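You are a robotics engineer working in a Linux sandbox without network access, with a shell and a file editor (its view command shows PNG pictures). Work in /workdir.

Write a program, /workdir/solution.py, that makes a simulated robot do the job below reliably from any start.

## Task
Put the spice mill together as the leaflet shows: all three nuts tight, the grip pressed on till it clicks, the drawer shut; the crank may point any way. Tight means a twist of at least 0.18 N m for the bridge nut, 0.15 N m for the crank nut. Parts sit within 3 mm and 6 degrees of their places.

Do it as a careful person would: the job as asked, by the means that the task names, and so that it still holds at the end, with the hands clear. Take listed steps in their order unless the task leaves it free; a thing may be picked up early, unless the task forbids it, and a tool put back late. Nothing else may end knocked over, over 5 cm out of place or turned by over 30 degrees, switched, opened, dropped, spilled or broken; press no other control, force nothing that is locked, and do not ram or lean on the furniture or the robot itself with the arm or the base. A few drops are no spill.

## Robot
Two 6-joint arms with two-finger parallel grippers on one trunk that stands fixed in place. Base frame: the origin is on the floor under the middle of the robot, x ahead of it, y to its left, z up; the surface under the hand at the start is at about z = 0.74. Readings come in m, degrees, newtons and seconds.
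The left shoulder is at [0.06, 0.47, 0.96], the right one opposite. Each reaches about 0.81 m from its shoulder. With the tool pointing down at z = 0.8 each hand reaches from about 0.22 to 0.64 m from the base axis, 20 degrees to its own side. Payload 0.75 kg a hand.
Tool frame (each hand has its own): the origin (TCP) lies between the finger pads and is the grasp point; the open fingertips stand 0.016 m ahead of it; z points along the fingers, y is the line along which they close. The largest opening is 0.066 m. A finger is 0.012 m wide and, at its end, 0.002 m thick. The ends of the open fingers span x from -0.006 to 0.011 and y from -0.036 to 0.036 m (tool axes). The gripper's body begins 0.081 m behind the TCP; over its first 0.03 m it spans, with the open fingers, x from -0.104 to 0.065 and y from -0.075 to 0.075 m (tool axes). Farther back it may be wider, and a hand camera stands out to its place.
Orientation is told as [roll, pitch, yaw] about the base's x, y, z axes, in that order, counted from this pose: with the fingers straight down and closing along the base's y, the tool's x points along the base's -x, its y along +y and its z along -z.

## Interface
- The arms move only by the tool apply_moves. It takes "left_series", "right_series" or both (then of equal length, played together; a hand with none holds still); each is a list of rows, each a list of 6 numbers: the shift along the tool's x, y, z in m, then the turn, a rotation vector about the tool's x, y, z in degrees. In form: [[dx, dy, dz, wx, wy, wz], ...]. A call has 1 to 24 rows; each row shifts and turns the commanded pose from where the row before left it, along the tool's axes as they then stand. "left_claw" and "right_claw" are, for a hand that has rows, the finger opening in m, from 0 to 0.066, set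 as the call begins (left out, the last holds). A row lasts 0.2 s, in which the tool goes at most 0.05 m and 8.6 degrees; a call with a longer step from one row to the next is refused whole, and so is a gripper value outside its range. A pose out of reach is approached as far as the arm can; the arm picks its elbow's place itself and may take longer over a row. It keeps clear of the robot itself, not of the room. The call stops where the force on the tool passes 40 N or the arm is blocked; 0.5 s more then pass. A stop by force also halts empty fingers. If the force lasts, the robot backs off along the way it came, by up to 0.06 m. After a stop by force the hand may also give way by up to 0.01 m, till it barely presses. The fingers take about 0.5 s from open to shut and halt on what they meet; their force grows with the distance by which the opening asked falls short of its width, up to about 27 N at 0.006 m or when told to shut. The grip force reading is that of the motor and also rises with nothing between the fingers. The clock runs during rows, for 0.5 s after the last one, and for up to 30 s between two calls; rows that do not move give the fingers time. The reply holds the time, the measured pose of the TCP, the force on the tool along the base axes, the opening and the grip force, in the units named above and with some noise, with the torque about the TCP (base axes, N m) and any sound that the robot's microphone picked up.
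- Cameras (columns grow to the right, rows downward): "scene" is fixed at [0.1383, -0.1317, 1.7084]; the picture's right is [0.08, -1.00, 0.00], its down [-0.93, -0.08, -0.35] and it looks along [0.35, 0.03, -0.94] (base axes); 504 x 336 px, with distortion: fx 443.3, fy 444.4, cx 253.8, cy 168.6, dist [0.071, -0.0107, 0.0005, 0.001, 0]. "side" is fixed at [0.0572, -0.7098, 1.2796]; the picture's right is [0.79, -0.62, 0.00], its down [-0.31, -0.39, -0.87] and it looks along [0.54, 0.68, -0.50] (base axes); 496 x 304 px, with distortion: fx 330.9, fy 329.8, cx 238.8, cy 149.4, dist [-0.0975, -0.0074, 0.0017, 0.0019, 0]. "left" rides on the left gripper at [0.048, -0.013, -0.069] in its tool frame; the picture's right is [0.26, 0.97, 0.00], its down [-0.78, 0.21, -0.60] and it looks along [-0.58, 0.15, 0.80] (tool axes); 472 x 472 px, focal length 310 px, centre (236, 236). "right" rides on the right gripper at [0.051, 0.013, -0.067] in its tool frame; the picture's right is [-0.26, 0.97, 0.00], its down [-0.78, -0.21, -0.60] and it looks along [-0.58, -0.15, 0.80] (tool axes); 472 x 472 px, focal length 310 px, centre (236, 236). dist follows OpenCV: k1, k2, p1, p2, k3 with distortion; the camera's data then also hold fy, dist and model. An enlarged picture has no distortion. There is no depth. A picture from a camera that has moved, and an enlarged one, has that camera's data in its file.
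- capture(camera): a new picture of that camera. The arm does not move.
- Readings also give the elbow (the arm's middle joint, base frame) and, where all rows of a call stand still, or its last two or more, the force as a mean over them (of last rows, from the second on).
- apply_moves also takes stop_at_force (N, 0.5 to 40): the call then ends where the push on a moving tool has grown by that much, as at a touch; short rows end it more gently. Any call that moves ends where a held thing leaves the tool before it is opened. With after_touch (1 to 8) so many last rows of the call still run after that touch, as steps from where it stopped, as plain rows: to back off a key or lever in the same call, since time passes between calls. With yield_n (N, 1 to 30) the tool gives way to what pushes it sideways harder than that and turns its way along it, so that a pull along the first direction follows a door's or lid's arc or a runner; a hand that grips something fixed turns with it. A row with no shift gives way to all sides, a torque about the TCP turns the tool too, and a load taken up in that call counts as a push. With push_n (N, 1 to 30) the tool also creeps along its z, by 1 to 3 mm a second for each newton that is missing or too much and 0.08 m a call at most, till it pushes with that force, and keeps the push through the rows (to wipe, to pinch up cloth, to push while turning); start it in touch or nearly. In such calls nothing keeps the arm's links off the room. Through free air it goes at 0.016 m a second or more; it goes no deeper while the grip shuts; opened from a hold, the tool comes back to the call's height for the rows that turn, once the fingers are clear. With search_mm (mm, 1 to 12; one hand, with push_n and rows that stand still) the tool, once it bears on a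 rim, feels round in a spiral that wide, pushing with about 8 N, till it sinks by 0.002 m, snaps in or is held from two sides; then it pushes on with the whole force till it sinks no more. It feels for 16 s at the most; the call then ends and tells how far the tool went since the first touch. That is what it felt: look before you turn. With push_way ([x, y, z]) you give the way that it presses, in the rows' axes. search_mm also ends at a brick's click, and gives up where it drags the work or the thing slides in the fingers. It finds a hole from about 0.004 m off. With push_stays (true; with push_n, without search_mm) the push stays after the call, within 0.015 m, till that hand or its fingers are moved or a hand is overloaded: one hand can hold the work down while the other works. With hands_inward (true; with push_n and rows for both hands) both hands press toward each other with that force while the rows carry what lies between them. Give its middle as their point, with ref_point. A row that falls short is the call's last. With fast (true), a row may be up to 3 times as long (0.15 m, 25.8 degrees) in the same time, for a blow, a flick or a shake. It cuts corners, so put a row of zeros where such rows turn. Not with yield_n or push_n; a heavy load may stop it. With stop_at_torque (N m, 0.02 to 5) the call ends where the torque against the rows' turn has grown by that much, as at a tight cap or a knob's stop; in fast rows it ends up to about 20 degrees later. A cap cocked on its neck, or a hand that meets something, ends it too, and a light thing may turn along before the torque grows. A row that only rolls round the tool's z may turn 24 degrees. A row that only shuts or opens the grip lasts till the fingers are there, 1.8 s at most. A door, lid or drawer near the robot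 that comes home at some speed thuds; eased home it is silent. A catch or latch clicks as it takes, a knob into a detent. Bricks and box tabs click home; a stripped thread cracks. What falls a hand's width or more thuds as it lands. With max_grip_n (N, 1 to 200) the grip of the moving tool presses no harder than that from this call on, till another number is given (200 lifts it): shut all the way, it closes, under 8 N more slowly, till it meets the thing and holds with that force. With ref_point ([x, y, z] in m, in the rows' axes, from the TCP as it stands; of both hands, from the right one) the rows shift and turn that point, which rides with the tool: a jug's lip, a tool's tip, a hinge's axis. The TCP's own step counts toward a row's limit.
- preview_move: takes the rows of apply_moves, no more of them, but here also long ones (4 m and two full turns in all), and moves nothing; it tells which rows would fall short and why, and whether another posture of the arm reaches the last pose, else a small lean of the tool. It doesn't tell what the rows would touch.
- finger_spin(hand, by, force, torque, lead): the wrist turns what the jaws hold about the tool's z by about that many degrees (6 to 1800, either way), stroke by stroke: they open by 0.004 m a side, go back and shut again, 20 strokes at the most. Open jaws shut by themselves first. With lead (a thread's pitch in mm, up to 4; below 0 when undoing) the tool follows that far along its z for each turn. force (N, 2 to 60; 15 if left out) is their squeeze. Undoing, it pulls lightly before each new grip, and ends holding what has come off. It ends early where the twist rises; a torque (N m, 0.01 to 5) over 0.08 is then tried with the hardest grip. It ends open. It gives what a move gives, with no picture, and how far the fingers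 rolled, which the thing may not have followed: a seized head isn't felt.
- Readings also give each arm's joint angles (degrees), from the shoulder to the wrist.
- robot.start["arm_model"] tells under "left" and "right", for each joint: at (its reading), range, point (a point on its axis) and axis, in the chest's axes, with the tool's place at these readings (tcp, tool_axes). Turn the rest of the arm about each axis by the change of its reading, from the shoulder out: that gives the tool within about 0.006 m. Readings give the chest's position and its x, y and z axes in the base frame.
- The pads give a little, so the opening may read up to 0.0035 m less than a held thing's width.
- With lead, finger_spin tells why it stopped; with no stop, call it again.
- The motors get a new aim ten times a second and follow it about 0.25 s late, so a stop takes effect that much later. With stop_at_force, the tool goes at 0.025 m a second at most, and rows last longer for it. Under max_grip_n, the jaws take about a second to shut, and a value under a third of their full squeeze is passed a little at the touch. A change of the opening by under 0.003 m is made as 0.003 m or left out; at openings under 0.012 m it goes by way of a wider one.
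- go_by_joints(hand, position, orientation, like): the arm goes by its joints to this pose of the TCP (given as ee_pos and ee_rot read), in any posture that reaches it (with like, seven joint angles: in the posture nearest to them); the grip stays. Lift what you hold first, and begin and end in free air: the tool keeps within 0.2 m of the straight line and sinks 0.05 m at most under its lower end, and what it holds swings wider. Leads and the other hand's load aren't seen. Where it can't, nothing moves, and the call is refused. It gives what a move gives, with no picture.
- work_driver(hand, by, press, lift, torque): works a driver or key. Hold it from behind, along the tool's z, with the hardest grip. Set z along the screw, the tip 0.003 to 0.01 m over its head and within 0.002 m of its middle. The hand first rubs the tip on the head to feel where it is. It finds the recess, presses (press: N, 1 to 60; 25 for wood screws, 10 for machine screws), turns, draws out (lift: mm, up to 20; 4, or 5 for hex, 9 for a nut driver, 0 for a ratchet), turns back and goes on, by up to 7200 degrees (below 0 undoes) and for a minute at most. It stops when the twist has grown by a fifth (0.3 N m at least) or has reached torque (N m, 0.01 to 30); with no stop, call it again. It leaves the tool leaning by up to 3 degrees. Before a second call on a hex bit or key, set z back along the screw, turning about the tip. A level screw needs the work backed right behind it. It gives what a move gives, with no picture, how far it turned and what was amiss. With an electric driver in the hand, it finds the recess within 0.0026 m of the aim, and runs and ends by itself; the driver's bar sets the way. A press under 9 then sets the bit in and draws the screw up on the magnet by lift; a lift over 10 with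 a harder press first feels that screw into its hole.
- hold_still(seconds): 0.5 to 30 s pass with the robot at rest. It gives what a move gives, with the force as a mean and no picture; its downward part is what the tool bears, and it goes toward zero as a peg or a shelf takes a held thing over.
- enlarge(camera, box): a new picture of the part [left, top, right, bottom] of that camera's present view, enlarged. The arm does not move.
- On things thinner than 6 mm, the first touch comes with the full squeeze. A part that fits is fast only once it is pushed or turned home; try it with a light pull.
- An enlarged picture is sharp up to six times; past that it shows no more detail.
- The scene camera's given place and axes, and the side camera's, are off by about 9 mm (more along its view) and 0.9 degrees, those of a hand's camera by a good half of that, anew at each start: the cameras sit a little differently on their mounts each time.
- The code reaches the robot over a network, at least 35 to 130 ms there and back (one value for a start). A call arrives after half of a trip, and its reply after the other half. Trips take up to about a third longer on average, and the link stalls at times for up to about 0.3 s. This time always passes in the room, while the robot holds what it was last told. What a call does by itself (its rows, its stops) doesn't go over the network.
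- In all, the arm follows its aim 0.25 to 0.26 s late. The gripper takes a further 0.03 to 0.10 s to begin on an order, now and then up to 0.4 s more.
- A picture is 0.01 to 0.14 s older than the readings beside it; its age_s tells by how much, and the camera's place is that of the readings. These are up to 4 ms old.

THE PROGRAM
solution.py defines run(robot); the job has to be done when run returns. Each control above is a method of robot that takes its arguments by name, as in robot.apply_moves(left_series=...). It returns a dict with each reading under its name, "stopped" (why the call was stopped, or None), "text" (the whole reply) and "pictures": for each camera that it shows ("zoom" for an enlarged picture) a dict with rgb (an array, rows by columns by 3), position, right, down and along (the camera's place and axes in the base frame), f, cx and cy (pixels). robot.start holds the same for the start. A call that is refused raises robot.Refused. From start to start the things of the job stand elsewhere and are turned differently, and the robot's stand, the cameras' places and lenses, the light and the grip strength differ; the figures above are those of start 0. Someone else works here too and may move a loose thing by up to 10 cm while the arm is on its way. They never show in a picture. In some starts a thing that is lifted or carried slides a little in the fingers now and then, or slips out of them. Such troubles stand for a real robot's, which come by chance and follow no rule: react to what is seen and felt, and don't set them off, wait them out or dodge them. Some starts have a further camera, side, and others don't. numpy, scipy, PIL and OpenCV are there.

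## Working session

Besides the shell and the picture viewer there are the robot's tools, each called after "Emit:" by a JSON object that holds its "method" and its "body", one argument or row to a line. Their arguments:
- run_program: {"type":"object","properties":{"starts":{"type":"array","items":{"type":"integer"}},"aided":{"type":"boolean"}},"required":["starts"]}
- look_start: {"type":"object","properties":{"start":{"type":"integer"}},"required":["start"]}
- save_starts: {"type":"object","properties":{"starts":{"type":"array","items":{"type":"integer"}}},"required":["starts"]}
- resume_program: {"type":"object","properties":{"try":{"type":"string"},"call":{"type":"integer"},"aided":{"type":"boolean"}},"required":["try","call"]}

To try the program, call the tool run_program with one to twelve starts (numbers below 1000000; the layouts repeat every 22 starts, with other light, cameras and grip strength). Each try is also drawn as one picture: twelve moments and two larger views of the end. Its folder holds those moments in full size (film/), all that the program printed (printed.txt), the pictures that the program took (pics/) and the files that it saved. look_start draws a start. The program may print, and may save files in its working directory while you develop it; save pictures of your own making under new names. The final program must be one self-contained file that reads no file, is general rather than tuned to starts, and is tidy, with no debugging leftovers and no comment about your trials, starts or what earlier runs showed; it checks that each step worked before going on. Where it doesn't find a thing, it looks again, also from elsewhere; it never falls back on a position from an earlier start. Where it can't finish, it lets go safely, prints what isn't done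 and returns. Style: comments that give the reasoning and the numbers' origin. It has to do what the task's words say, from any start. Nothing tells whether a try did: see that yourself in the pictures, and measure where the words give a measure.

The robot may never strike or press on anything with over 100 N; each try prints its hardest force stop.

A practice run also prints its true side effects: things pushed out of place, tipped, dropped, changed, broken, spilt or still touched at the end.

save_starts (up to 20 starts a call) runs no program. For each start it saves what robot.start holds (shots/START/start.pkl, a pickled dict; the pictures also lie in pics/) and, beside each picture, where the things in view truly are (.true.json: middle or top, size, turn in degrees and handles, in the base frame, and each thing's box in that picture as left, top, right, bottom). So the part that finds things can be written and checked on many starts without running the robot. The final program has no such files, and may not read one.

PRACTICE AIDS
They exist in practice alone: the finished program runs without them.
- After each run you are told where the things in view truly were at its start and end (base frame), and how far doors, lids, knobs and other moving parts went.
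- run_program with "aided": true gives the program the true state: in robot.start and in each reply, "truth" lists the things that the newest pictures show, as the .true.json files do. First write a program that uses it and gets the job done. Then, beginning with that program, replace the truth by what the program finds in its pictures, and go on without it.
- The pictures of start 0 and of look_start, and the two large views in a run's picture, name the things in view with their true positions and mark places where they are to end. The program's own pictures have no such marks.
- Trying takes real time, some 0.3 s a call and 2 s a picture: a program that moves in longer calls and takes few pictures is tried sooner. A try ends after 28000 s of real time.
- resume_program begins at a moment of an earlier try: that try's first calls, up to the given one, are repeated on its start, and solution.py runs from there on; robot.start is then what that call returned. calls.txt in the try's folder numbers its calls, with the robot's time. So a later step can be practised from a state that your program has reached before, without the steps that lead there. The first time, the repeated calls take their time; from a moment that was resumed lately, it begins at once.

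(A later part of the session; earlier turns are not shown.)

```bash
cd /workdir; cat src/60_job.py src/70_handle.py
```

```text
# ---------------------------------------------------------------------------------------------------------------
# Knowing where things are, and getting about among them
# ---------------------------------------------------------------------------------------------------------------

PARKED = {'left': np.array([20, -20, 97, 0, 100, 0.0]), 'right': np.array([-20, -20, 97, 0, 100, 0.0])}
MIDDLE = np.array([0, 0, TOP])          # of the mill
BENT = 50           # an elbow at this angle has 35 mm of reach to spare, for what a swing strays by


class Cell:
    """The two arms and the things on the table."""

    def __init__(self, robot):
        self.robot = robot
        self.arms = [Arm(robot, side) for side in SHOULDERS]
        self.mill, self.stand = Thing('mill', np.eye(4)), Thing('stand', np.eye(4))
        self.things = [self.mill, self.stand]
        self.sightings = []
        self.blanks = []        # places where a part seemed to be, but a close look found none
        self.reserved = []      # a patch of the mat that is being cleared
        self.setbacks = 0       # in the present step
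        self.begun = False      # once the hands are at work, a part may have fallen over

    def other(self, arm):
        return self.arms[arm is self.arms[0]]

    def room(self, *without):
        return Room([t for t in self.things if t not in without])

    def scenery(self, *without):
        return [(t.shape, t.pose) for t in self.things if t.shape and t not in without]

    # ----- calibration -----

    def find_mill(self):
        """Finds the mill in the overview, and so where the robot and the scene camera stand in its frame."""
        x0, x1, y0, y1 = area = (300, 720, -300, 300)       # where both arms can work on it
        picture = mosaic(self.robot, level(oblong(x0 - 100, x1 + 100, y0 - 100, y1 + 100), TABLE_Z))
        view = View(picture, shift(z=-TABLE_Z) @ camera_pose(picture))
        belief, mill = Tints(view, shift(z=-TABLE_Z), area).search('mill', [], (8, 8, 8, 0.5, 0.5, 6))
        if belief < 0.45:
            raise Trouble('the mill was not found')
        self.things, self.sightings = [self.mill, self.stand], []
        found = locate(view, mill.shape, mill.pose, (8, 8, 8, 0.5, 0.5, 6), reach=8)
        self.scene = inv(found.pose) @ view.camera
        self.base = shift(z=-TABLE_Z) @ turn(2, -heading(found.pose[:2, 0])) @ shift(*-found.pose[:2, 3])
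        self.unknowns = np.zeros(28)
        self.solve()

    def solve(self):
        """Fits the robot's place, and each arm's joint offsets and tool offset, to all sightings of the mill."""
        def adopt(x):
            self.stand.pose = shift(*x[:3]) @ turn(2, x[3]) @ self.base
            for i, arm in enumerate(self.arms):
                arm.base = self.stand.pose
                arm.offsets, arm.tool = x[4 + 12 * i:10 + 12 * i], from_vector(x[10 + 12 * i:16 + 12 * i])

        def errors(x):
            adopt(x)
            frame = shift(*MIDDLE)
            rest = [root @ to_vector(inv(frame) @ arm.pose_at(q) @ mill @ frame)
                    for arm, q, mill, root in self.sightings]
            # How far each unknown can be expected to be off: the stand's place and heading, then each arm's.
            spread = np.r_[25, 25, 3, 1, np.tile([1, 1.5, 2, 3, 3, 3, 2, 2, 2, 0.5, 0.5, 0.5], 2)]
            return np.concatenate([*rest, x / spread])

        self.unknowns = least_squares(errors, self.unknowns, loss='soft_l1', f_scale=2, xtol=1e-4).x
        adopt(self.unknowns)

    def see_mill(self, arm, sigma=(3, 3, 3, 0.7, 0.7, 0.7), view=None):
        """Where the mill is by this arm's reckoning, here and now; None if it is not made out."""
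        view = view or arm.look()
        frame = shift(*MIDDLE)
        found = locate(view, self.mill.shape, np.eye(4), sigma, frame, self.scenery(self.mill))
        if found.score < 0.5 or found.count < 60:
            return None
        # What the arm's model leaves unexplained, 0.5 mm and 0.15 degrees, bounds the worth of a sighting.
        spread = np.linalg.inv(found.weight + 1e-6 * np.eye(6)) + np.diag(np.repeat([0.5, 0.15], 3) ** 2)
        root = np.linalg.cholesky(np.linalg.inv(spread)).T
        self.sightings.append((arm, view.joints, inv(arm.pose_at(view.joints)) @ found.pose, root))
        return found.pose

    def calibrate(self, arm):
        """Looks at the mill in postures that differ in every joint."""
        outward = heading(-arm.shoulder)
        # The fingers stand out best against the plain mat.
        for x, y in ((-150, 100), (-120, 220), (-60, 300), (-180, 20)):
            self.travel(arm, self.raised(arm, lean((x, y * np.sign(arm.shoulder[1]), 300), outward, 0), 0))
            if arm.find_eye() > 0.6:
                break
        else:
            raise Trouble(f'the {arm.side} camera did not make out its fingers')
        seen = 0
        for tilt, aside, twist, away in ((25, 0, 0, 190), (40, 30, 0, 170), (10, 35, 25, 170), (5, 0, -30, 150),
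                                         (20, -35, -20, 170), (40, -30, 15, 160), (45, 0, 0, 150), (25, 0, 0, 130)):
            # The camera sees best what lies a little above the fingers' line.
            poses = [lean(MIDDLE, outward + aside * k, tilt + more) @ turn(2, twist * k) @ shift(30, 0, -away - back)
                     for more, back, k in ((0, 0, 1), (8, 20, 1), (15, 40, 0.8), (20, 80, 0.6), (25, 120, 0.5))]
            poses = [P for P in poses
                     if arm.margin(P) > 0 and arm.strain(P) < 0.55 and self.room().clearance(P, OPEN) > 25]
            if poses:
                self.travel(arm, shift(z=15) @ poses[0])
                arm.line(poses[0])
                if self.see_mill(arm, (20, 20, 15, 3, 3, 3) if seen < 3 else (6, 6, 6, 1.5, 1.5, 1.5)) is not None:
                    seen += 1
                    self.solve()
        if seen < 4:
            raise Trouble(f'the {arm.side} camera did not make out the mill')

    # ----- finding the parts -----

    def outlook(self, arm, point, *without):
        """A pose from which the hand's camera sees a point on the table and what lies around it, or None."""
        room, scenery, plate, best = self.room(), self.scenery(*without), Room([self.stand]), (-np.inf, None)
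        for distance, tilt in ((240, 10), (240, 25), (240, 40), (300, 25), (300, 40)):
            for aside in (0, -25, 25, -50, 50, -75, 75):
                P = lean(point, heading(point - arm.shoulder) + aside, tilt) @ shift(20, 0, -distance)
                if (arm.margin(P) > 0 and room.clearance(P, OPEN) > 25
                        and not View(arm.lens, P @ arm.eye).hidden(point[None], scenery).any()):
                    # The line of sight should also pass well clear of the stand's plate.
                    best = max(best, (plate.distance(np.linspace(point, (P @ arm.eye)[:3, 3], 20)[4:], 35), P),
                               key=lambda b: b[0])
        return best[1]

    def overview(self, corners):
        """The scene camera's view of a part of the mat."""
        for arm in self.arms:
            self.park(arm)
        return View(mosaic(self.robot, apply(inv(self.base), level(corners, 0))), self.scene)

    def views(self, by_hand):
        """Views of the mat: the scene camera's first, then the hands' of what that one sees worst."""
        yield self.overview(oblong(*MAT))
        for arm in (arm for arm in self.arms if by_hand and not arm.held):
            side = np.sign(arm.shoulder[1])
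            for x, y in ((85, 20), (-130, 40), (20, 130), (-190, 280), (90, 300)):
                P = self.outlook(arm, np.array([x, side * y, 15]))
                if P is not None:
                    self.travel(arm, P, OPEN)
                    yield arm.look()
            self.park(arm)

    def missing(self):
        kinds = list(LOOSE)
        for thing in self.things:
            if thing.kind in kinds:
                kinds.remove(thing.kind)
        return kinds

    def survey(self, by_hand=True):
        """Looks for all things whose place isn't known."""
        for view in self.views(by_hand):
            tints = Tints(view, self.stand.pose)
            if not any(t.kind == 'leaflet' for t in self.things):
                found = tints.leaflet()
                if found.score > 0.7 and found.count > 80:
                    self.things.append(Thing('leaflet', found.pose))
            for kind in self.missing():
                thing = self.find(tints, kind)
                if thing:
                    self.things.append(thing)
            if not self.missing():
                return
        self.blanks = []        # the close look may have been the wrong one

    def seek(self, tints, kind, blanks=(), *without):
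        """The likeliest thing of a kind in a view, and the belief.  Once work has begun, it may lie any way."""
        others = self.scenery(*without)
        belief, thing = tints.search(kind, others, (4, 4, 2, 0.5, 0.5, 8), None if self.begun else 1, blanks)
        if self.begun and belief < 0.7 and kind != 'block':
            ledges = [(t, {'mill': PORCH, 'block': 18}[t.kind]) for t in self.things if t.kind in ('mill', 'block')]
            rival, askew = tints.search_askew(kind, others, ledges, blanks)
            print('  askew', kind, round(belief, 2), round(rival, 2), askew and to_vector(askew.pose))  # dbg
            # With three more freedoms, a fit is always a little better.
            if rival > max(belief + 0.15, 0.4):
                return rival, askew
        return belief, thing

    def find(self, tints, kind):
        """A thing of a kind in a view, or None.  The spindle stands in its block till it is taken."""
        for block in (t for t in self.things if (t.kind, kind) == ('block', 'spindle')):
            thing = Thing(kind, block.pose @ shift(z=18))
            if not self.begun or locate(tints.view, thing.shape, thing.pose, (1.5, 1.5, 1, 0.5, 0.5, 0.1)).score > 0.4:
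                return thing
        if self.begun or kind != 'spindle':
            belief, thing = self.seek(tints, kind, [point for k, point in self.blanks if k == kind])
            print('survey', kind, round(belief, 2), thing and to_vector(thing.pose))  # dbg
            if belief > 0.3:
                thing.sure = kind == 'block' or (belief > 0.6 and not self.begun)
                return thing

    def inspect(self, thing):
        """Finds where a part has got to and on which side it lies: from close by, or else with the scene camera."""
        arms = sorted((arm for arm in self.arms if not arm.held), key=lambda arm: norm(arm.shoulder - thing.middle))
        for arm in arms:
            P = self.outlook(arm, thing.middle, thing)
            if P is not None:
                self.travel(arm, P, OPEN)
                view = arm.look(thing.middle, 2 * thing.shape.radius + 90)
                break
        else:
            view = self.overview(oblong(-60, 60, -60, 60) + thing.middle[:2])
        belief, seen = self.seek(Tints(view, self.stand.pose), thing.kind, (), thing)
        print('inspect', thing.kind, round(belief, 2), seen and to_vector(seen.pose))  # dbg
        if belief < 0.3:
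            raise Trouble(f'the {thing.kind} is not where it seemed to be', thing)
        thing.pose, thing.askew, thing.sure = seen.pose, seen.askew, True

    def forget(self, thing):
        """A part is not where it was thought to be; the spindle may have been moved with its block."""
        self.blanks += [] if thing.sure else [(thing.kind, thing.middle)]
        self.things = [t for t in self.things if t is not thing and (thing.kind, t.kind) != ('spindle', 'block')]

    def loose(self, kind):
        """The loose things of a kind."""
        if kind in self.missing():
            self.survey()
        things = [t for t in self.things if t.kind == kind and t.loose]
        if not things:
            raise Trouble(f'the {kind} was not found')
        for thing in things:
            if not thing.sure:
                self.inspect(thing)
        return things

    # ----- getting about -----

    def raised(self, arm, P, height):
        """A pose higher up, drawn in toward the shoulder till the elbow is well bent."""
        inward = (arm.shoulder - P[:3, 3]) * (1, 1, 0)
        for share in np.arange(0, 0.3, 0.02):
            higher = shift(*inward * share + (0, 0, height)) @ P
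            if arm.margin(higher) > -3 and arm.joints_for(higher)[2] > BENT:
                break
        return higher

    def travel(self, arm, P, claw=None):
        """Takes a hand to a pose.  The other arm makes way, unless its hand has to stay at the mill."""
        if not any(t.kind == 'hand' for t in self.things):
            self.park(self.other(arm))
        self.go(arm, P, claw)

    def go(self, arm, P, claw=None):
        """Takes the hand, and what it holds, to a pose over all that is in the way."""
        for _ in range(4):
            if arm.overstretched:
                arm.line(shift(z=max(300 - arm.pose[2, 3], 0)) @ arm.pose)
                arm.jump(PARKED[arm.side])
        room, start = self.room(*[arm.held[0]] if arm.held else []), arm.pose
        claw = None if arm.held else claw
        opening = max(arm.width, claw or 0)

        def clearance(M):
            if arm.held is None:
                return room.clearance(M, opening)
            load = apply(M @ arm.held[1], arm.held[0].shape.points)
            return min(room.clearance(M, opening), room.distance(load), load[:, 2].min())

        def shortfall(route):
            stops, worst = [arm.joints, *route], 0
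            for a, b in zip(stops, stops[1:]):
                for t in np.linspace(0, 1, int(abs(b - a).max() / 2) + 2)[1:]:
                    M = arm.pose_at(a + (b - a) * t)
                    # The arm strays the more, the farther it is from either end.
                    wanted = min(25, *(c + 0.2 * norm(M[:3, 3] - end[:3, 3]) for c, end in ends))
                    worst = max(worst, wanted - clearance(M))
            return worst

        ends, best = [(clearance(M), M) for M in (start, P)], None
        stretched = arm.joints_for(P)[2] < BENT and abs(arm.joints_for(P) - arm.joints).max() > 15
        for height in (0, 60, 110, 160, 210, 260, 310):
            stops = [self.raised(arm, M, max(height - M[2, 3], 15)) for M in (start, P)
                     if height > M[2, 3] + 15 or (M is P and stretched)]
            route = [arm.joints_for(M) for M in (*stops, P)]
            short = shortfall(route)
            if best is None or short < best[0]:
                best = short, route
            if short < 2:
                break
        for q in best[1]:
            if not arm.swing(q, claw):
                raise Trouble(f'the {arm.side} arm was stopped on its way: {arm.reply["stopped"]}')

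    def park(self, arm):
        if abs(arm.joints - PARKED[arm.side]).max() > 6:
            self.go(arm, arm.pose_at(PARKED[arm.side]))
# ---------------------------------------------------------------------------------------------------------------
< truncated lines 288-289 >
...---------------------------------------------------------------------------------------------

APPROACH = 55       # the hand comes in along its fingers from this far, where its camera sees all of a part


class Hold:
    """An arm and a grasp that can take or leave a part at a pose, and how awkward that is."""

    def __init__(self, cost, arm, grasp, M, stroke=0):
        self.cost, self.arm, self.grasp, self.pose, self.stroke = cost, arm, grasp, M, stroke
        self.failures = 0


def effort(*holds):
    """How awkward some holds with one grasp are together."""
    return holds[0].grasp.cost + sum(hold.cost for hold in holds)


def feasible(holds):
    return sorted((hold for hold in holds if hold.cost < np.inf), key=effort)


def spins(kind):
    """The turns about a part's own axis that leave it as it is."""
    return range(0, 360, {'drawer': 360, 'crank': 360, 'bridge': 180, 'cap': 60}.get(kind, 10))


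def easiest(arm, grasp, room, opening, options):
    """The least awkward of some options (the part's pose, the tool's path), by joint margins and clearance."""
    rated = []
    for M, path in options:
        q = arm.joints_for(path[0])
        if (q > LOWEST).all() and (q < HIGHEST).all():
            margin = min(arm.margin(P) for P in path)
            if margin > -2:
                slope = abs(path[0][2, 1])
                cost = max(0, 1 - margin / 12, arm.strain(path[0])) + (abs(q[3]) + abs(q[5])) / 300 + 2 * slope
                rated.append((cost, M, path))
    best = Hold(np.inf, arm, grasp, None)
    for cost, M, path in sorted(rated, key=lambda r: r[0]):
        crowding = 0
        for P in path:
            if cost + crowding < best.cost:
                clear = room.clearance(P, opening)
                crowding = max(crowding, 2 * max(0, 1 - clear / 12) ** 2 if clear > 2.5 else np.inf)
        if cost + crowding < best.cost:
            best = Hold(cost + crowding, arm, grasp, M)
    return best


def hold_on_table(arm, grasp, kind, M, room, roll=0.3):
    """The jaws close about level: roll is the sine of their greatest slope."""
    options = []
    for spin in spins(kind):
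        P = M @ turn(2, spin) @ grasp.pose
        if abs(P[2, 1]) < roll and P[2, 2] < -0.3:
            path = [P, P @ shift(z=-18), P @ shift(z=-APPROACH), shift(z=25) @ P @ shift(z=-30)]
            options.append((M @ turn(2, spin), path))
    return easiest(arm, grasp, room, grasp.opening, options)


def off_the_table(kind, grasp):
    """Whether a grasp keeps the hand off the table, with the part in its first rest."""
    poses = [resting(kind, *RESTS[kind][0]) @ turn(2, spin) @ grasp.pose for spin in spins(kind)]
    return any(abs(P[2, 1]) < 0.3 and Room([]).clearance(P, grasp.opening) > 2.5 for P in poses)


def hold_on_mill(goals, way_out, arm, grasp, room):
    """The part comes to one of its goals against way_out, a shift; the hand leaves along its fingers."""
    options = [(goal, [goal @ grasp.pose, goal @ grasp.pose @ shift(z=-25),
                       *(shift(*np.multiply(way_out, k)) @ goal @ grasp.pose for k in (0.25, 0.5, 1))])
               for goal in goals]
    return easiest(arm, grasp, room, min(grasp.width + 8, OPEN), options)


# A nut on its thread is held this much nearer the fingertips than it is carried, which keeps them 6 mm off its seat.
SHALLOW = shift(z=-4.5)


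def hold_for_turning(seat, arm, grasp, room):
    """The longest stroke about a nut's axis, up to 144 degrees; the pose is the nut's where the stroke begins."""
    def free(angle):
        path = [seat @ turn(2, angle) @ shift(z=height) @ grasp.pose @ SHALLOW for height in (0, 10, 22)]
        return all(arm.margin(P) > 0 for P in path) and all(room.clearance(P, grasp.opening) > 3.5 for P in path)

    angles = heading(seat[:3, 3] - arm.shoulder) + np.arange(-120, 121, 6)
    angles = np.array([a for a in angles if free(a)])
    run = max(np.split(angles, np.flatnonzero(np.diff(angles) > 7) + 1), key=len)
    stroke = min(6 * (len(run) - 1), 144)
    if stroke < 36:
        return Hold(np.inf, arm, grasp, None)
    begin, end = (seat @ turn(2, run.mean() + k * stroke / 2) for k in (1, -1))
    return Hold(200 / stroke - 1 + max(arm.strain(M @ grasp.pose) for M in (begin, end)), arm, grasp, begin, stroke)


class Handler(Cell):
    def takes(self, kind, M, room, grasps):
        return (hold_on_table(arm, grasp, kind, M, room) for grasp in grasps for arm in self.arms)

    def plan(self, thing, leave):
        """The legs (a hold to take, a hold to leave) that bring a part to the mill: one, or two by way of the table.

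        leave(arm, grasp, room) gives the hold at the mill.  The legs come with their cost.
        """
        room, kind = self.room(thing), thing.kind
        takes = list(self.takes(kind, thing.pose, room, grasps_for(kind)))
        leaves = [leave(take.arm, take.grasp, room) for take in takes]
        direct = min(zip(takes, leaves), key=lambda leg: effort(*leg))
        best, takes, leaves = [direct], feasible(takes)[:4], feasible(leaves)
        if not leaves:
            raise Trouble(f'no hand can bring the {kind} to its place')
        leaves = [hold for hold in leaves if off_the_table(kind, hold.grasp)][:5]
        # A second leg takes a minute and is one more chance to slip, so it has to be clearly easier.
        limit = effort(*direct) - (9 if kind == 'spindle' else 2)
        takes = takes or feasible(self.takes(kind, thing.pose, room, rough_grasps(kind)))[:6]
        if takes and leaves and limit > effort(takes[0]) + effort(leaves[0]):
            for M in self.free_places(thing, RESTS[kind][0], takes[0].arm, leaves[0].arm):
                first = min(((h, hold_on_table(h.arm, h.grasp, kind, M, room)) for h in takes),
                            key=lambda leg: effort(*leg))
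                if effort(*first) + effort(leaves[0]) < limit:
                    second = min(((hold_on_table(h.arm, h.grasp, kind, M, room), h) for h in leaves),
                                 key=lambda leg: effort(*leg))
                    if effort(*first) + effort(*second) < limit:
                        best, limit = [first, second], effort(*first) + effort(*second) - 0.3
        return sum(effort(*leg) + 2 for leg in best), best

    def lane(self):
        """What the drawer and the hand that brings it pass through."""
        return [Thing('lane', np.eye(4))] if any(t.kind == 'drawer' and t.loose for t in self.things) else []

    def ahead(self, point):
        """How far a point is from the table's near edge, or from the stand's plate where that hangs over it."""
        return min(point[0] - MAT[0], apply(inv(self.stand.pose), point)[0] - PLATE_EDGE)

    def free_places(self, thing, tilts, *arms, spots=8):
        """Poses of a tilted part on free patches of the mat; first the roomy ones that the arms reach well."""
        room, rest = self.room(thing, self.stand), resting(thing.kind, *tilts)
        room += Room(self.reserved + (self.lane() if thing.kind != 'drawer' else []))
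        rated = []
        for p in (np.array([x, y, 5.0]) for x in range(-290, 60, 25) for y in range(-325, 326, 25)):
            spare = room.distance(p[None], 99) - min(thing.shape.radius, 45)
            ahead = self.ahead(p) - thing.shape.radius
            # A hand works best 450 mm from its shoulder; beyond 650 it has to tilt, and at 720 its reach ends.
            reach = np.array([norm((p - arm.shoulder)[:2]) for arm in arms])
            if spare > 12 and ahead > 20 and reach.max() < 700:
                strain = abs(reach - 450).max() + 3 * max(reach.max() - 650, 0)
                rated.append((strain + 3 * max(45 - spare, 0) + max(110 - ahead, 0), *p[:2]))
        poses = [shift(x, y) @ turn(2, a) @ rest for _, x, y in sorted(rated)[:spots]
                 for a in range(0, period(thing.kind, rest), 20)]
        return [M for M in poses if room.distance(apply(M, thing.shape.points)) > 12]

    def see_lying(self, arm, thing, spread):
        """Looks at a part on the table.  Gives its pose by this arm's reckoning, here and now."""
        view = arm.look(thing.middle, 2.2 * thing.shape.radius + 4 * spread)
        spin = spread if period(thing.kind, thing.pose) > 1 else 0.1
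        sigma = (spread, spread, *((3, 4, 4, 4) if thing.askew else (1.5, 0.5, 0.5, spin)))
        found = locate(view, thing.shape, thing.pose, sigma, others=self.scenery(thing))
        if found.count < 20:        # out of this camera's sight
            return thing.pose
        # A part that is found at the same place time and again may only lie a little unlike its rests.
        if found.score < (0.33 if self.setbacks < 5 else 0.15):
            raise Trouble(f'the {thing.kind} is not where it was', thing)
        thing.slide_to(found.pose)
        return found.pose

    def see_held(self, arm):
        """Measures how the part sits in the fingers; gives the fit's score."""
        thing, held = arm.held
        view = arm.look(apply(arm.pose @ held, thing.shape.middle), 2.3 * thing.shape.radius)
        pads, others = arm.pose @ shift(z=PAD), self.scenery(thing)
        # Between the pads it can slide, and turn about the line along which they close, far more than otherwise.
        found = locate(view, thing.shape, arm.pose @ held, (2, 0.7, 2, 2, 5, 2), pads, others)
        guesses = [pads @ turn(1, a) @ inv(pads) @ arm.pose @ held for a in range(-36, 37, 4)]
        wider = locate(view, thing.shape, arm.pose @ held, (5, 1, 5, 2, 25, 2), pads, others, guesses, keep=3)
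        found = wider if wider.score > found.score + 0.06 else found
        if found.score > 0.25:
            arm.held = thing, inv(arm.pose) @ found.pose
        return found.score

    def pick(self, thing, hold):
        """Takes a part up; gives the score of its fit in the fingers."""
        arm, grasp = hold.arm, hold.grasp
        thing.pose = hold.pose
        way_in = [thing.pose @ grasp.pose @ shift(z=-back) for back in (APPROACH, 35, 15)]
        self.travel(arm, shift(z=12) @ way_in[0], self.room(thing).widest(way_in, grasp.opening))
        arm.line(way_in[0])
        arm.line(self.see_lying(arm, thing, 6) @ grasp.pose @ shift(z=-28), 8, stop_at_force=GENTLY)
        M = self.see_lying(arm, thing, 1.5)
        P = M @ grasp.pose
        arm.settle(P @ shift(z=-22), 1.2, 3, 5)
        arm.line(P @ shift(z=-9), 3, grasp.opening, stop_at_force=GENTLY)
        arm.settle(P, 0.8, 1, 2)
        print('before', gap(P, arm.pose))  # dbg
        if norm(gap(P, arm.pose)[:3]) > 5:
            raise Trouble(f'the hand did not get to the {thing.kind}', thing)
        arm.jaws(0, max_grip_n=200)
        print('width', arm.width, gap(P, arm.pose))  # dbg
        if not max(grasp.width - 4.5, 0.5 * grasp.width) < arm.width < grasp.width + 3:
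            raise Trouble(f'the fingers missed the {thing.kind}', thing)
        arm.held, arm.hold, thing.askew, self.begun = (thing, inv(arm.pose) @ M), hold, False, True
        if Room([self.stand]).distance(apply(shift(z=35) @ M, thing.shape.points)) < 10:
            arm.line(arm.pose @ shift(z=-45), 5)        # out from under the stand's plate
        self.lift(arm, 30 if norm(M[:2, 3]) > 60 else WAYS[thing.kind].rise)       # off the table, or off the spindle
        return self.see_held(arm)

    def lift(self, arm, height):
        """Goes straight up.  The shoulder's friction first swallows some 15 mm, so it goes in stages and steers."""
        start = arm.pose
        for _ in range(int(height / 10) + 7):
            left = height - (arm.pose - start)[2, 3]
            if left < 4:
                break
            arm.line(shift(z=height - left + min(left, 14)) @ start, 4)

    def lower(self, arm, P, free=0.0, step=4.0, feel=4.0, axis=None):
        """Lowers the hand to a pose, or till it bears on something.  Gives the height left.

        It steers down to the height free above the pose.  Where a rim holds it up, it feels round in
        spirals up to feel wide, also turning a little about an upright axis.
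        """
        lag, width = 0.0, 2.5
        while True:
            start = arm.pose
            way = gap(start, P)
            left, stuck = -way[2], arm.bearing or lag > 30      # in free air it lags by 25 mm at most
            if left < 1.2 or (stuck and (left < 3 or width > feel)):
                return left
            if stuck:
                a = np.arange(1, 25) * np.pi / 4
                r = width * np.minimum(a / 12, np.minimum(1, (a[-1] - a) / 2))
                about = start if axis is None else axis
                about, twist = shift(*about[:3, 3]), r * np.sin(a / 3) * (0 if axis is None else 0.5)
                arm.follow([arm.leant(shift(x + way[0], y + way[1]) @ about @ turn(2, t) @ inv(about) @ start)
                            for x, y, t in zip(r * np.cos(a), r * np.sin(a), twist)], stop_at_force=18)
                sunk = (start - arm.pose)[2, 3]
                lag, width = 0 if arm.reply['stopped'] else lag - sunk, 2.5 if sunk > 3 else width + 1.5
                print('    wiggle', gap(P, arm.pose), round(lag, 1), arm.force)  # dbg
                continue
            # Steering a hand that doesn't sink would only wind the arm up.
            if lag > 0:
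                arm.nod(depth := 3)
            else:
                way *= left > free
                way[2] = -(depth := min(step, left + 0.5))
                arm.line(arm.leant(moved(start, way)), step / 2.5)
            sunk = (start - arm.pose)[2, 3]
            lag = 0 if sunk > 0.35 * depth else lag + depth - sunk
            print('    sink', gap(P, arm.pose), round(lag, 1), arm.force)  # dbg

    def let_go(self, arm, opening):
        thing, held = arm.held
        arm.ease()
        thing.pose, arm.held = arm.pose @ held, None
        arm.jaws(opening)
        self.withdraw(arm)

    def withdraw(self, arm):
        """Takes open fingers off a part: back along themselves, or upward where the other hand is in that way."""
        other = Room([t for t in self.things if t.kind == 'hand'])
        ways = [shift(z=12) @ arm.pose @ shift(z=-45),
                *(shift(*apply(turn(2, a), (18, 0, 40))) @ arm.pose for a in range(0, 360, 45))]
        arm.line(max(ways, key=lambda P: min(other.clearance(P, arm.width), 20)), 6)

    def set_down(self, hold):
        """Leaves the held part on the table.  One that can't be left in its first rest falls into some rest."""
        arm = hold.arm
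        thing = arm.held[0]
        self.travel(arm, shift(z=40) @ hold.pose @ inv(arm.held[1]))
        arm.line(shift(z=18) @ hold.pose @ inv(arm.held[1]), 6)
        seen = self.see_held(arm) > 0.5
        self.lower(arm, hold.pose @ inv(arm.held[1]), feel=0)
        self.let_go(arm, hold.grasp.opening)
        thing.pose = shift(*(thing.pose - hold.pose)[:2, 3]) @ hold.pose
        thing.sure = seen and abs(slant(hold.pose) - RESTS[thing.kind][0][0]) < 1
```

```bash
cd /workdir; cat src/00_head.py src/30_arm.py; cat runs/055_start136/printed.txt | head -40; cat runs/055_start145/printed.txt | head -40
```

```text
"""Puts the spice mill together with two ViperX arms.

Lengths are in mm and angles in degrees.  Poses are 4 x 4 matrices in the mill's frame: the origin lies on the
table under the spindle, x points to the mill's back and z up.
"""
from copy import copy
from functools import partial
from itertools import count, islice, product

import cv2
import numpy as np
from scipy.optimize import least_squares
from scipy.spatial.transform import Rotation


class Trouble(Exception):
    """A step did not work; the text says which.  A part whose place is no longer known comes with it."""

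    def __init__(self, text, lost=None):
        super().__init__(text)
        self.lost = lost


# ---------------------------------------------------------------------------------------------------------------
# Poses
# ---------------------------------------------------------------------------------------------------------------

def pose(R=None, p=(0, 0, 0)):
    M = np.eye(4)
    M[:3, 3] = p
    if R is not None:
        M[:3, :3] = R
    return M


def shift(x=0.0, y=0.0, z=0.0):
    return pose(None, (x, y, z))


def turn(axis, angle):
    """The turn about the x (0), y (1) or z (2) axis."""
    c, s = np.cos(np.radians(angle)), np.sin(np.radians(angle))
    i, j = (axis + 1) % 3, (axis + 2) % 3
    M = np.eye(4)
    M[i, i], M[i, j], M[j, i], M[j, j] = c, -s, s, c
    return M


def inv(M):
    return pose(M[:3, :3].T, -M[:3, :3].T @ M[:3, 3])


def apply(M, points):
    return np.asarray(points) @ M[:3, :3].T + M[:3, 3]


def from_vector(v):
    """Six numbers, a shift and a rotation vector, as a pose."""
    return pose(Rotation.from_rotvec(np.radians(v[3:6])).as_matrix(), v[:3])


def to_vector(M):
    return np.r_[M[:3, 3], np.degrees(Rotation.from_matrix(M[:3, :3]).as_rotvec())]


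def gap(A, B):
    """The shift and the turn that lead from pose A to pose B, along the outer axes."""
    return to_vector(pose(B[:3, :3] @ A[:3, :3].T, B[:3, 3] - A[:3, 3]))


def moved(A, v):
    """Pose A shifted, and turned about its own origin, along the outer axes."""
    return pose(from_vector(v)[:3, :3] @ A[:3, :3], A[:3, 3] + v[:3])


def heading(v):
    return np.degrees(np.arctan2(v[1], v[0]))


def wrap(angle, period=360):
    return (angle + period / 2) % period - period / 2


def slant(M):
    """The angle between a pose's z axis and the vertical."""
    return np.degrees(np.arccos(np.clip(M[2, 2], -1, 1)))


def lean(point, azimuth, tilt):
    """The tool at a point, its fingers tilted from straight down toward an azimuth and closing level."""
    return shift(*point) @ turn(2, azimuth) @ turn(1, 180 - tilt)


norm = np.linalg.norm
# ---------------------------------------------------------------------------------------------------------------
# The arms.  The links' lengths and the joints' ranges are those of robot.start["arm_model"].
# ---------------------------------------------------------------------------------------------------------------

SHOULDERS = {'left': np.array([60, 470, 960.0]), 'right': np.array([60, -470, 960.0])}
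UPPER_ARM, ELBOW_KINK, FOREARM, HAND = np.hypot(60, 300), np.degrees(np.arctan2(60, 300)), 300, 200
# The ranges less a margin for sag and corrections; elbow and wrist also keep away from straight.
LOWEST, HIGHEST = np.array([-120, -95, 28, -150, 14, -168]), np.array([120, 67, 165, 150, 122, 168])
OPEN = 66
GENTLY = 15         # newtons: well over what the joints' friction reads as


def forward(q, side):
    """The pose that the robot reads at joint angles q, in its base frame."""
    return (shift(*SHOULDERS[side]) @ turn(2, q[0]) @ turn(1, q[1]) @ shift(60, 0, 300) @ turn(1, q[2])
            @ shift(z=FOREARM) @ turn(2, q[3]) @ turn(1, q[4]) @ turn(2, q[5]) @ shift(z=HAND))


def inverse(M, side):
    """The joint angles for such a pose, elbow up; the elbow is straight where the pose is out of reach."""
    wrist = M[:3, 3] - HAND * M[:3, 2] - SHOULDERS[side]
    bend = np.arccos(np.clip((wrist @ wrist - UPPER_ARM ** 2 - FOREARM ** 2) / (2 * UPPER_ARM * FOREARM), -1, 1))
    q1, q3 = heading(wrist), np.degrees(bend) + ELBOW_KINK
    q2 = (heading((wrist[2], norm(wrist[:2]))) - ELBOW_KINK
          - heading((UPPER_ARM + FOREARM * np.cos(bend), FOREARM * np.sin(bend))))
    W = (turn(2, q1) @ turn(1, q2 + q3)).T @ pose(M[:3, :3])
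    return np.array([q1, q2, q3, heading(W[:2, 2]), slant(W), heading((-W[2, 0], W[2, 1]))])


class Arm:
    """One arm with its gripper and camera.

    The true tool pose is base @ forward(read angles + offsets) @ tool; calibration finds all three.  Moves are
    always counted from the pose that is read, so whatever the last move fell short by is made up in the next.
    """

    def __init__(self, robot, side):
        self.robot, self.side = robot, side
        self.base, self.offsets, self.tool = np.eye(4), np.zeros(6), np.eye(4)
        self.held, self.hold, self.heard = None, None, ''       # held is a part and its pose in the tool's frame
        self.take(robot.start)
        self.mount = inv(self.reading) @ camera_pose(robot.start['pictures'][side])
        self.eye = self.mount
        self.lens = robot.start['pictures'][side]

    def take(self, reply):
        R = Rotation.from_euler('xyz', reply[self.side + '_ee_rot'], degrees=True).as_matrix() @ np.diag([-1, 1, -1])
        self.reading = pose(R, np.array(reply[self.side + '_ee_pos']) * 1e3)
        self.width = reply[self.side + '_gripper_width'] * 1e3
        self.force = np.array(reply[self.side + '_ft_force'], float)
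        self.torque = np.array(reply[self.side + '_wrist_torque'], float)
        self.reply = reply
        self.heard += reply.get('heard') or ''

    def pose_at(self, q):
        return self.base @ forward(q + self.offsets, self.side) @ self.tool

    def joints_for(self, P):
        return inverse(inv(self.base) @ P @ inv(self.tool), self.side) - self.offsets

    @property
    def joints(self):
        return inverse(self.reading, self.side)

    @property
    def pose(self):
        return self.pose_at(self.joints)

    @property
    def shoulder(self):
        return apply(self.base, SHOULDERS[self.side])

    def margin(self, P):
        """How many degrees the joints have to spare at a pose."""
        q = self.joints_for(P)
        return min((q - LOWEST).min(), (HIGHEST - q).min())

    def strain(self, P):
        """Grows as the elbow straightens: a step outward then also moves the hand up or down, by up to seven times."""
        return max(1 / np.sin(np.radians(max(self.joints_for(P)[2] - ELBOW_KINK, 5)) / 2) / 3 - 0.7, 0)

    def play(self, readings, claw=None, **options):
        """Moves through poses as the robot would read them.  Tells whether the move ran to its end."""
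        for first in range(0, len(readings), 24):
            last, rows = self.reading, []
            for M in readings[first:first + 24]:
                row = to_vector(inv(last) @ M)
                # What the arm lags by comes on top of the first row, which must stay within a row's limits.
                row /= max(1, max(norm(row[:3]) / 48, norm(row[3:]) / 8.4) / (3 if options.get('fast') else 1))
                rows.append([float(v) for v in (*row[:3] / 1e3, *row[3:])])
                last = last @ from_vector(row)
            order = {self.side + '_series': rows, **options}
            if claw is not None:
                order[self.side + '_claw'] = float(np.clip(claw, 0, OPEN)) / 1e3
            self.take(self.robot.apply_moves(**order))
            stopped = self.reply['stopped'] or ''
            if self.held and (self.width < 0.4 * self.hold.grasp.width or 'left the tool' in stopped):
                (thing, held), self.held = self.held, None
                thing.pose = self.pose @ held
                raise Trouble(f'the {thing.kind} slipped out of the fingers', thing)
            if stopped:
                return False
        return True

    def follow(self, poses, claw=None, **options):
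        return self.play([forward(self.joints_for(P), self.side) for P in poses], claw, **options)

    def line(self, P, step=12.0, claw=None, **options):
        """Goes straight to a pose in rows of about step."""
        start = self.pose
        way = gap(start, P)
        n = int(max(norm(way[:3]) / step, norm(way[3:]) / min(step, 6))) + 1
        return self.follow([moved(start, way * (i + 1) / n) for i in range(n)], claw, **options)

    def swing(self, q, claw=None):
        """Goes to joint angles, turning all joints evenly; it starts and ends softly."""
        start = self.joints
        probe = [forward(start + (q - start) * t, self.side) for t in np.linspace(0, 1, 9)]
        ways = np.array([gap(a, b) for a, b in zip(probe, probe[1:])])
        n = int(8 * max(norm(ways[:, :3], axis=1).max() / 40, norm(ways[:, 3:], axis=1).max() / 7)) + 3
        # What the arm lags by turns with the tool, so a long swing can end 30 mm too far out.  Where the elbow has
        # little to spare, the last part is therefore counted anew.
        if n > 12 and q[2] < 65:
            return self.swing(start + 0.7 * (q - start), claw) and self.swing(q, claw)
        speed = np.r_[0.3, np.ones(n - 2), 0.3]
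        return self.play([forward(start + (q - start) * t, self.side) for t in np.cumsum(speed) / speed.sum()], claw)

    @property
    def overstretched(self):
        """Whether the elbow has gone through straight; it can't fold from there."""
        return self.reply[self.side + '_joint angles'][3] < ELBOW_KINK + 1

    def jump(self, q):
        """Goes to joint angles by the robot's own way, which also brings an overstretched elbow back."""
        M, mirror = forward(q, self.side), -1 if self.side == 'left' else 1
        angles = Rotation.from_matrix(M[:3, :3] @ np.diag([-1, 1, -1])).as_euler('xyz', degrees=True)
        like = np.insert(q * (mirror, 1, 1, mirror, 1, mirror), 2, 0)
        self.take(self.robot.go_by_joints(hand=self.side, position=list(M[:3, 3] / 1e3), orientation=list(angles),
                                          like=list(like)))

    def jaws(self, width, **options):
        self.play([self.reading] * 2, width, **options)

    @property
    def focus(self):
        """What has to be put in place, in the tool's frame: the held part, or else the tool."""
        return self.held[1] if self.held else np.eye(4)

    @property
    def grasp(self):
        """How the held part really sits in the fingers."""
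        return Grasp(inv(self.held[1]), self.hold.grasp.width, self.hold.grasp.opening, 0)

    def leant(self, P):
        """A pose leant about the focus by up to 1.5 degrees, so that a nearly straight elbow need hardly move."""
        now, then = (apply(M, (0, 0, -HAND)) - self.shoulder for M in (self.pose, P))
        axis = np.cross(then + self.shoulder - (P @ self.focus)[:3, 3], then / norm(then))
        angle = np.degrees((norm(now) - norm(then)) / norm(axis)) * self.strain(P) / (self.strain(P) + 0.3)
        return moved(P @ self.focus, np.r_[0, 0, 0, axis / norm(axis) * np.clip(angle, -1.5, 1.5)]) @ inv(self.focus)

    def settle(self, P, within=0.6, above=1.5, below=1.5, tries=8):
        """Creeps to a pose through the joints' friction.  It nears the height from above, where the lag is least."""
        for _ in range(tries):
            way = gap(self.pose @ self.focus, P @ self.focus)
            if -above < way[2] < below:
                if norm(way[:2]) < within and norm(way[3:]) < 0.7 + min(self.strain(P), 1):
                    break
                way[2] = 0
            way[2] *= 0.7 if way[2] < 0 else 1.3
            aim = self.leant(moved(self.pose @ self.focus, way) @ inv(self.focus))
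            if not self.line(aim, 2, stop_at_force=GENTLY) or norm(self.force) > GENTLY:
                break

    def nod(self, depth):
        """Aims lower with the shoulder alone.  Till that overcomes its friction, the hand then stays where it is."""
        reach = norm((self.pose[:3, 3] - self.shoulder)[:2])
        self.play([forward(self.joints + (0, np.degrees(depth / reach) * k, 0, 0, 0, 0), self.side) for k in (0.5, 1)])

    @property
    def bearing(self):
        """Whether the hand presses down on something: in free air the joints' friction reads as 3 N at most."""
        return self.force[2] > 5

    def ease(self):
        """Takes the downward push off, or the hand would drop as it lets go.  It gives 1 mm for up to 1.3 N."""
        for _ in range(5):
            if self.force[2] < 3:
                break
            self.line(shift(z=self.force[2] - 1) @ self.pose, 6)

    def fingers(self, tool, shapes=FINGER_MASKS):
        return [(shape, tool @ shift(y=side * self.width / 2)) for shape, side in zip(shapes, (1, -1))]

    def look(self, at=None, size=None):
        """A view from the hand's camera; with a point, enlarged to about size (mm) around it."""
        if at is None:
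            picture = self.robot.capture(camera=self.side)['pictures'][self.side]
        else:
            whole = View(self.lens, self.pose @ self.eye)
            half = np.clip(0.5 * size * whole.f / norm(at - whole.camera[:3, 3]), 45, whole.size.min() / 2)
            u = np.clip(whole.pixels(at), half, whole.size - half)
            box = [int(v) for v in (*(u - half), *(u + half))]
            picture = self.robot.enlarge(camera=self.side, box=box)['pictures']['zoom']
        self.reading = camera_pose(picture) @ inv(self.mount)
        if self.held:
            self.held[0].pose = self.pose @ self.held[1]
        view = View(picture, self.pose @ self.eye, self.fingers(self.pose))
        view.joints = self.joints
        return view

    def find_eye(self):
        """Finds how the camera really sits on the hand, from the fingers' outlines at three openings."""
        sights = []
        for width in (26, 45, OPEN):
            self.jaws(width)
            view = self.look()
            view.camera, view.blockers = self.mount, []
            sights += [(view, shape, offset) for shape, offset in self.fingers(np.eye(4), FINGERS)]
        # The mount can be off by 15 mm, mostly along the view, and by about half a degree; a fit draws in from 4 mm.
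        starts = sorted(product(range(-15, 16, 5), range(-15, 16, 5), range(-18, 19, 6)),
                        key=lambda offset: norm(np.multiply(offset, (1, 1, 0.6))))
        best = Fit(np.eye(4), 0, 0, None)
        for offset in starts[:120]:
            found = fit(sights, shift(*self.mount[:3, :3] @ offset), np.eye(4), (5, 5, 7, 0.4, 0.4, 0.4), self.mount,
                        reaches=(30, 20, 14, 10, 6, 4, 3, 2, 2))
            best = max(best, found, key=lambda f: f.score)
            if best.score > 0.78:
                break
        self.eye = inv(best.pose) @ self.mount
        print('eye', best.score, self.eye[:3, 3])  # dbg
        return best.score
Trying to put the drawer in: the drawer slipped out of the fingers.
Trying to put the bridge on: the bridge did not go into its place.
Trying to tighten the crank nut: the cap did not go into its place.
Trying to tighten the crank nut: the cap did not go into its place.
Trying to tighten the crank nut: the cap fell off its thread.
Trying to tighten the crank nut: the cap was not found.
Trying to tighten the crank nut: the cap was not found.
Trying to tighten the crank nut: the cap was not found.
Trying to tighten the crank nut: the fingers missed the cap.
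Trying to tighten the crank nut: the cap was not found.
Trying to tighten the crank nut: the cap is not where it seemed to be.
Trying to tighten the crank nut: the cap is not where it seemed to be.
Trying to tighten the crank nut: the cap is not where it seemed to be.
Trying to tighten the crank nut: the fingers missed the cap.
Trying to tighten the crank nut: the cap was not found.
Trying to tighten the crank nut: the fingers missed the cap.
Trying to tighten the crank nut: the cap is not where it was.
Trying to tighten the crank nut: the cap is not where it was.
Trying to tighten the crank nut: the cap is not where it seemed to be.
Trying to tighten the crank nut: the cap was not found.
Trying to tighten the crank nut: the cap was not found.
Trying to tighten the crank nut: the cap was not found.
Not done: tighten the crank nut; press the grip on.
Trying to put the drawer in: the drawer slipped out of the fingers.
Trying to tighten the crank nut: the cap slipped out of the fingers.
Trying to tighten the crank nut: the cap is not where it seemed to be.
Trying to tighten the crank nut: the cap was not found.
Trying to tighten the crank nut: the cap is not where it seemed to be.
Trying to tighten the crank nut: the cap was not found.
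Trying to tighten the crank nut: the cap is not where it seemed to be.
Trying to tighten the crank nut: the cap was not found.
Trying to tighten the crank nut: the cap is not where it was.
Trying to tighten the crank nut: the cap was not found.
Trying to tighten the crank nut: the cap was not found.
Trying to tighten the crank nut: the cap was not found.
Trying to tighten the crank nut: the cap is not where it seemed to be.
Trying to tighten the crank nut: the cap was not found.
Trying to tighten the crank nut: the cap was not found.
Trying to tighten the crank nut: the cap was not found.
Trying to tighten the crank nut: the cap is not where it seemed to be.
Trying to tighten the crank nut: the cap is not where it seemed to be.
Trying to tighten the crank nut: the cap is not where it seemed to be.
Trying to tighten the crank nut: the cap was not found.
Trying to tighten the crank nut: the cap is not where it was.
Not done: tighten the crank nut; press the grip on.
```

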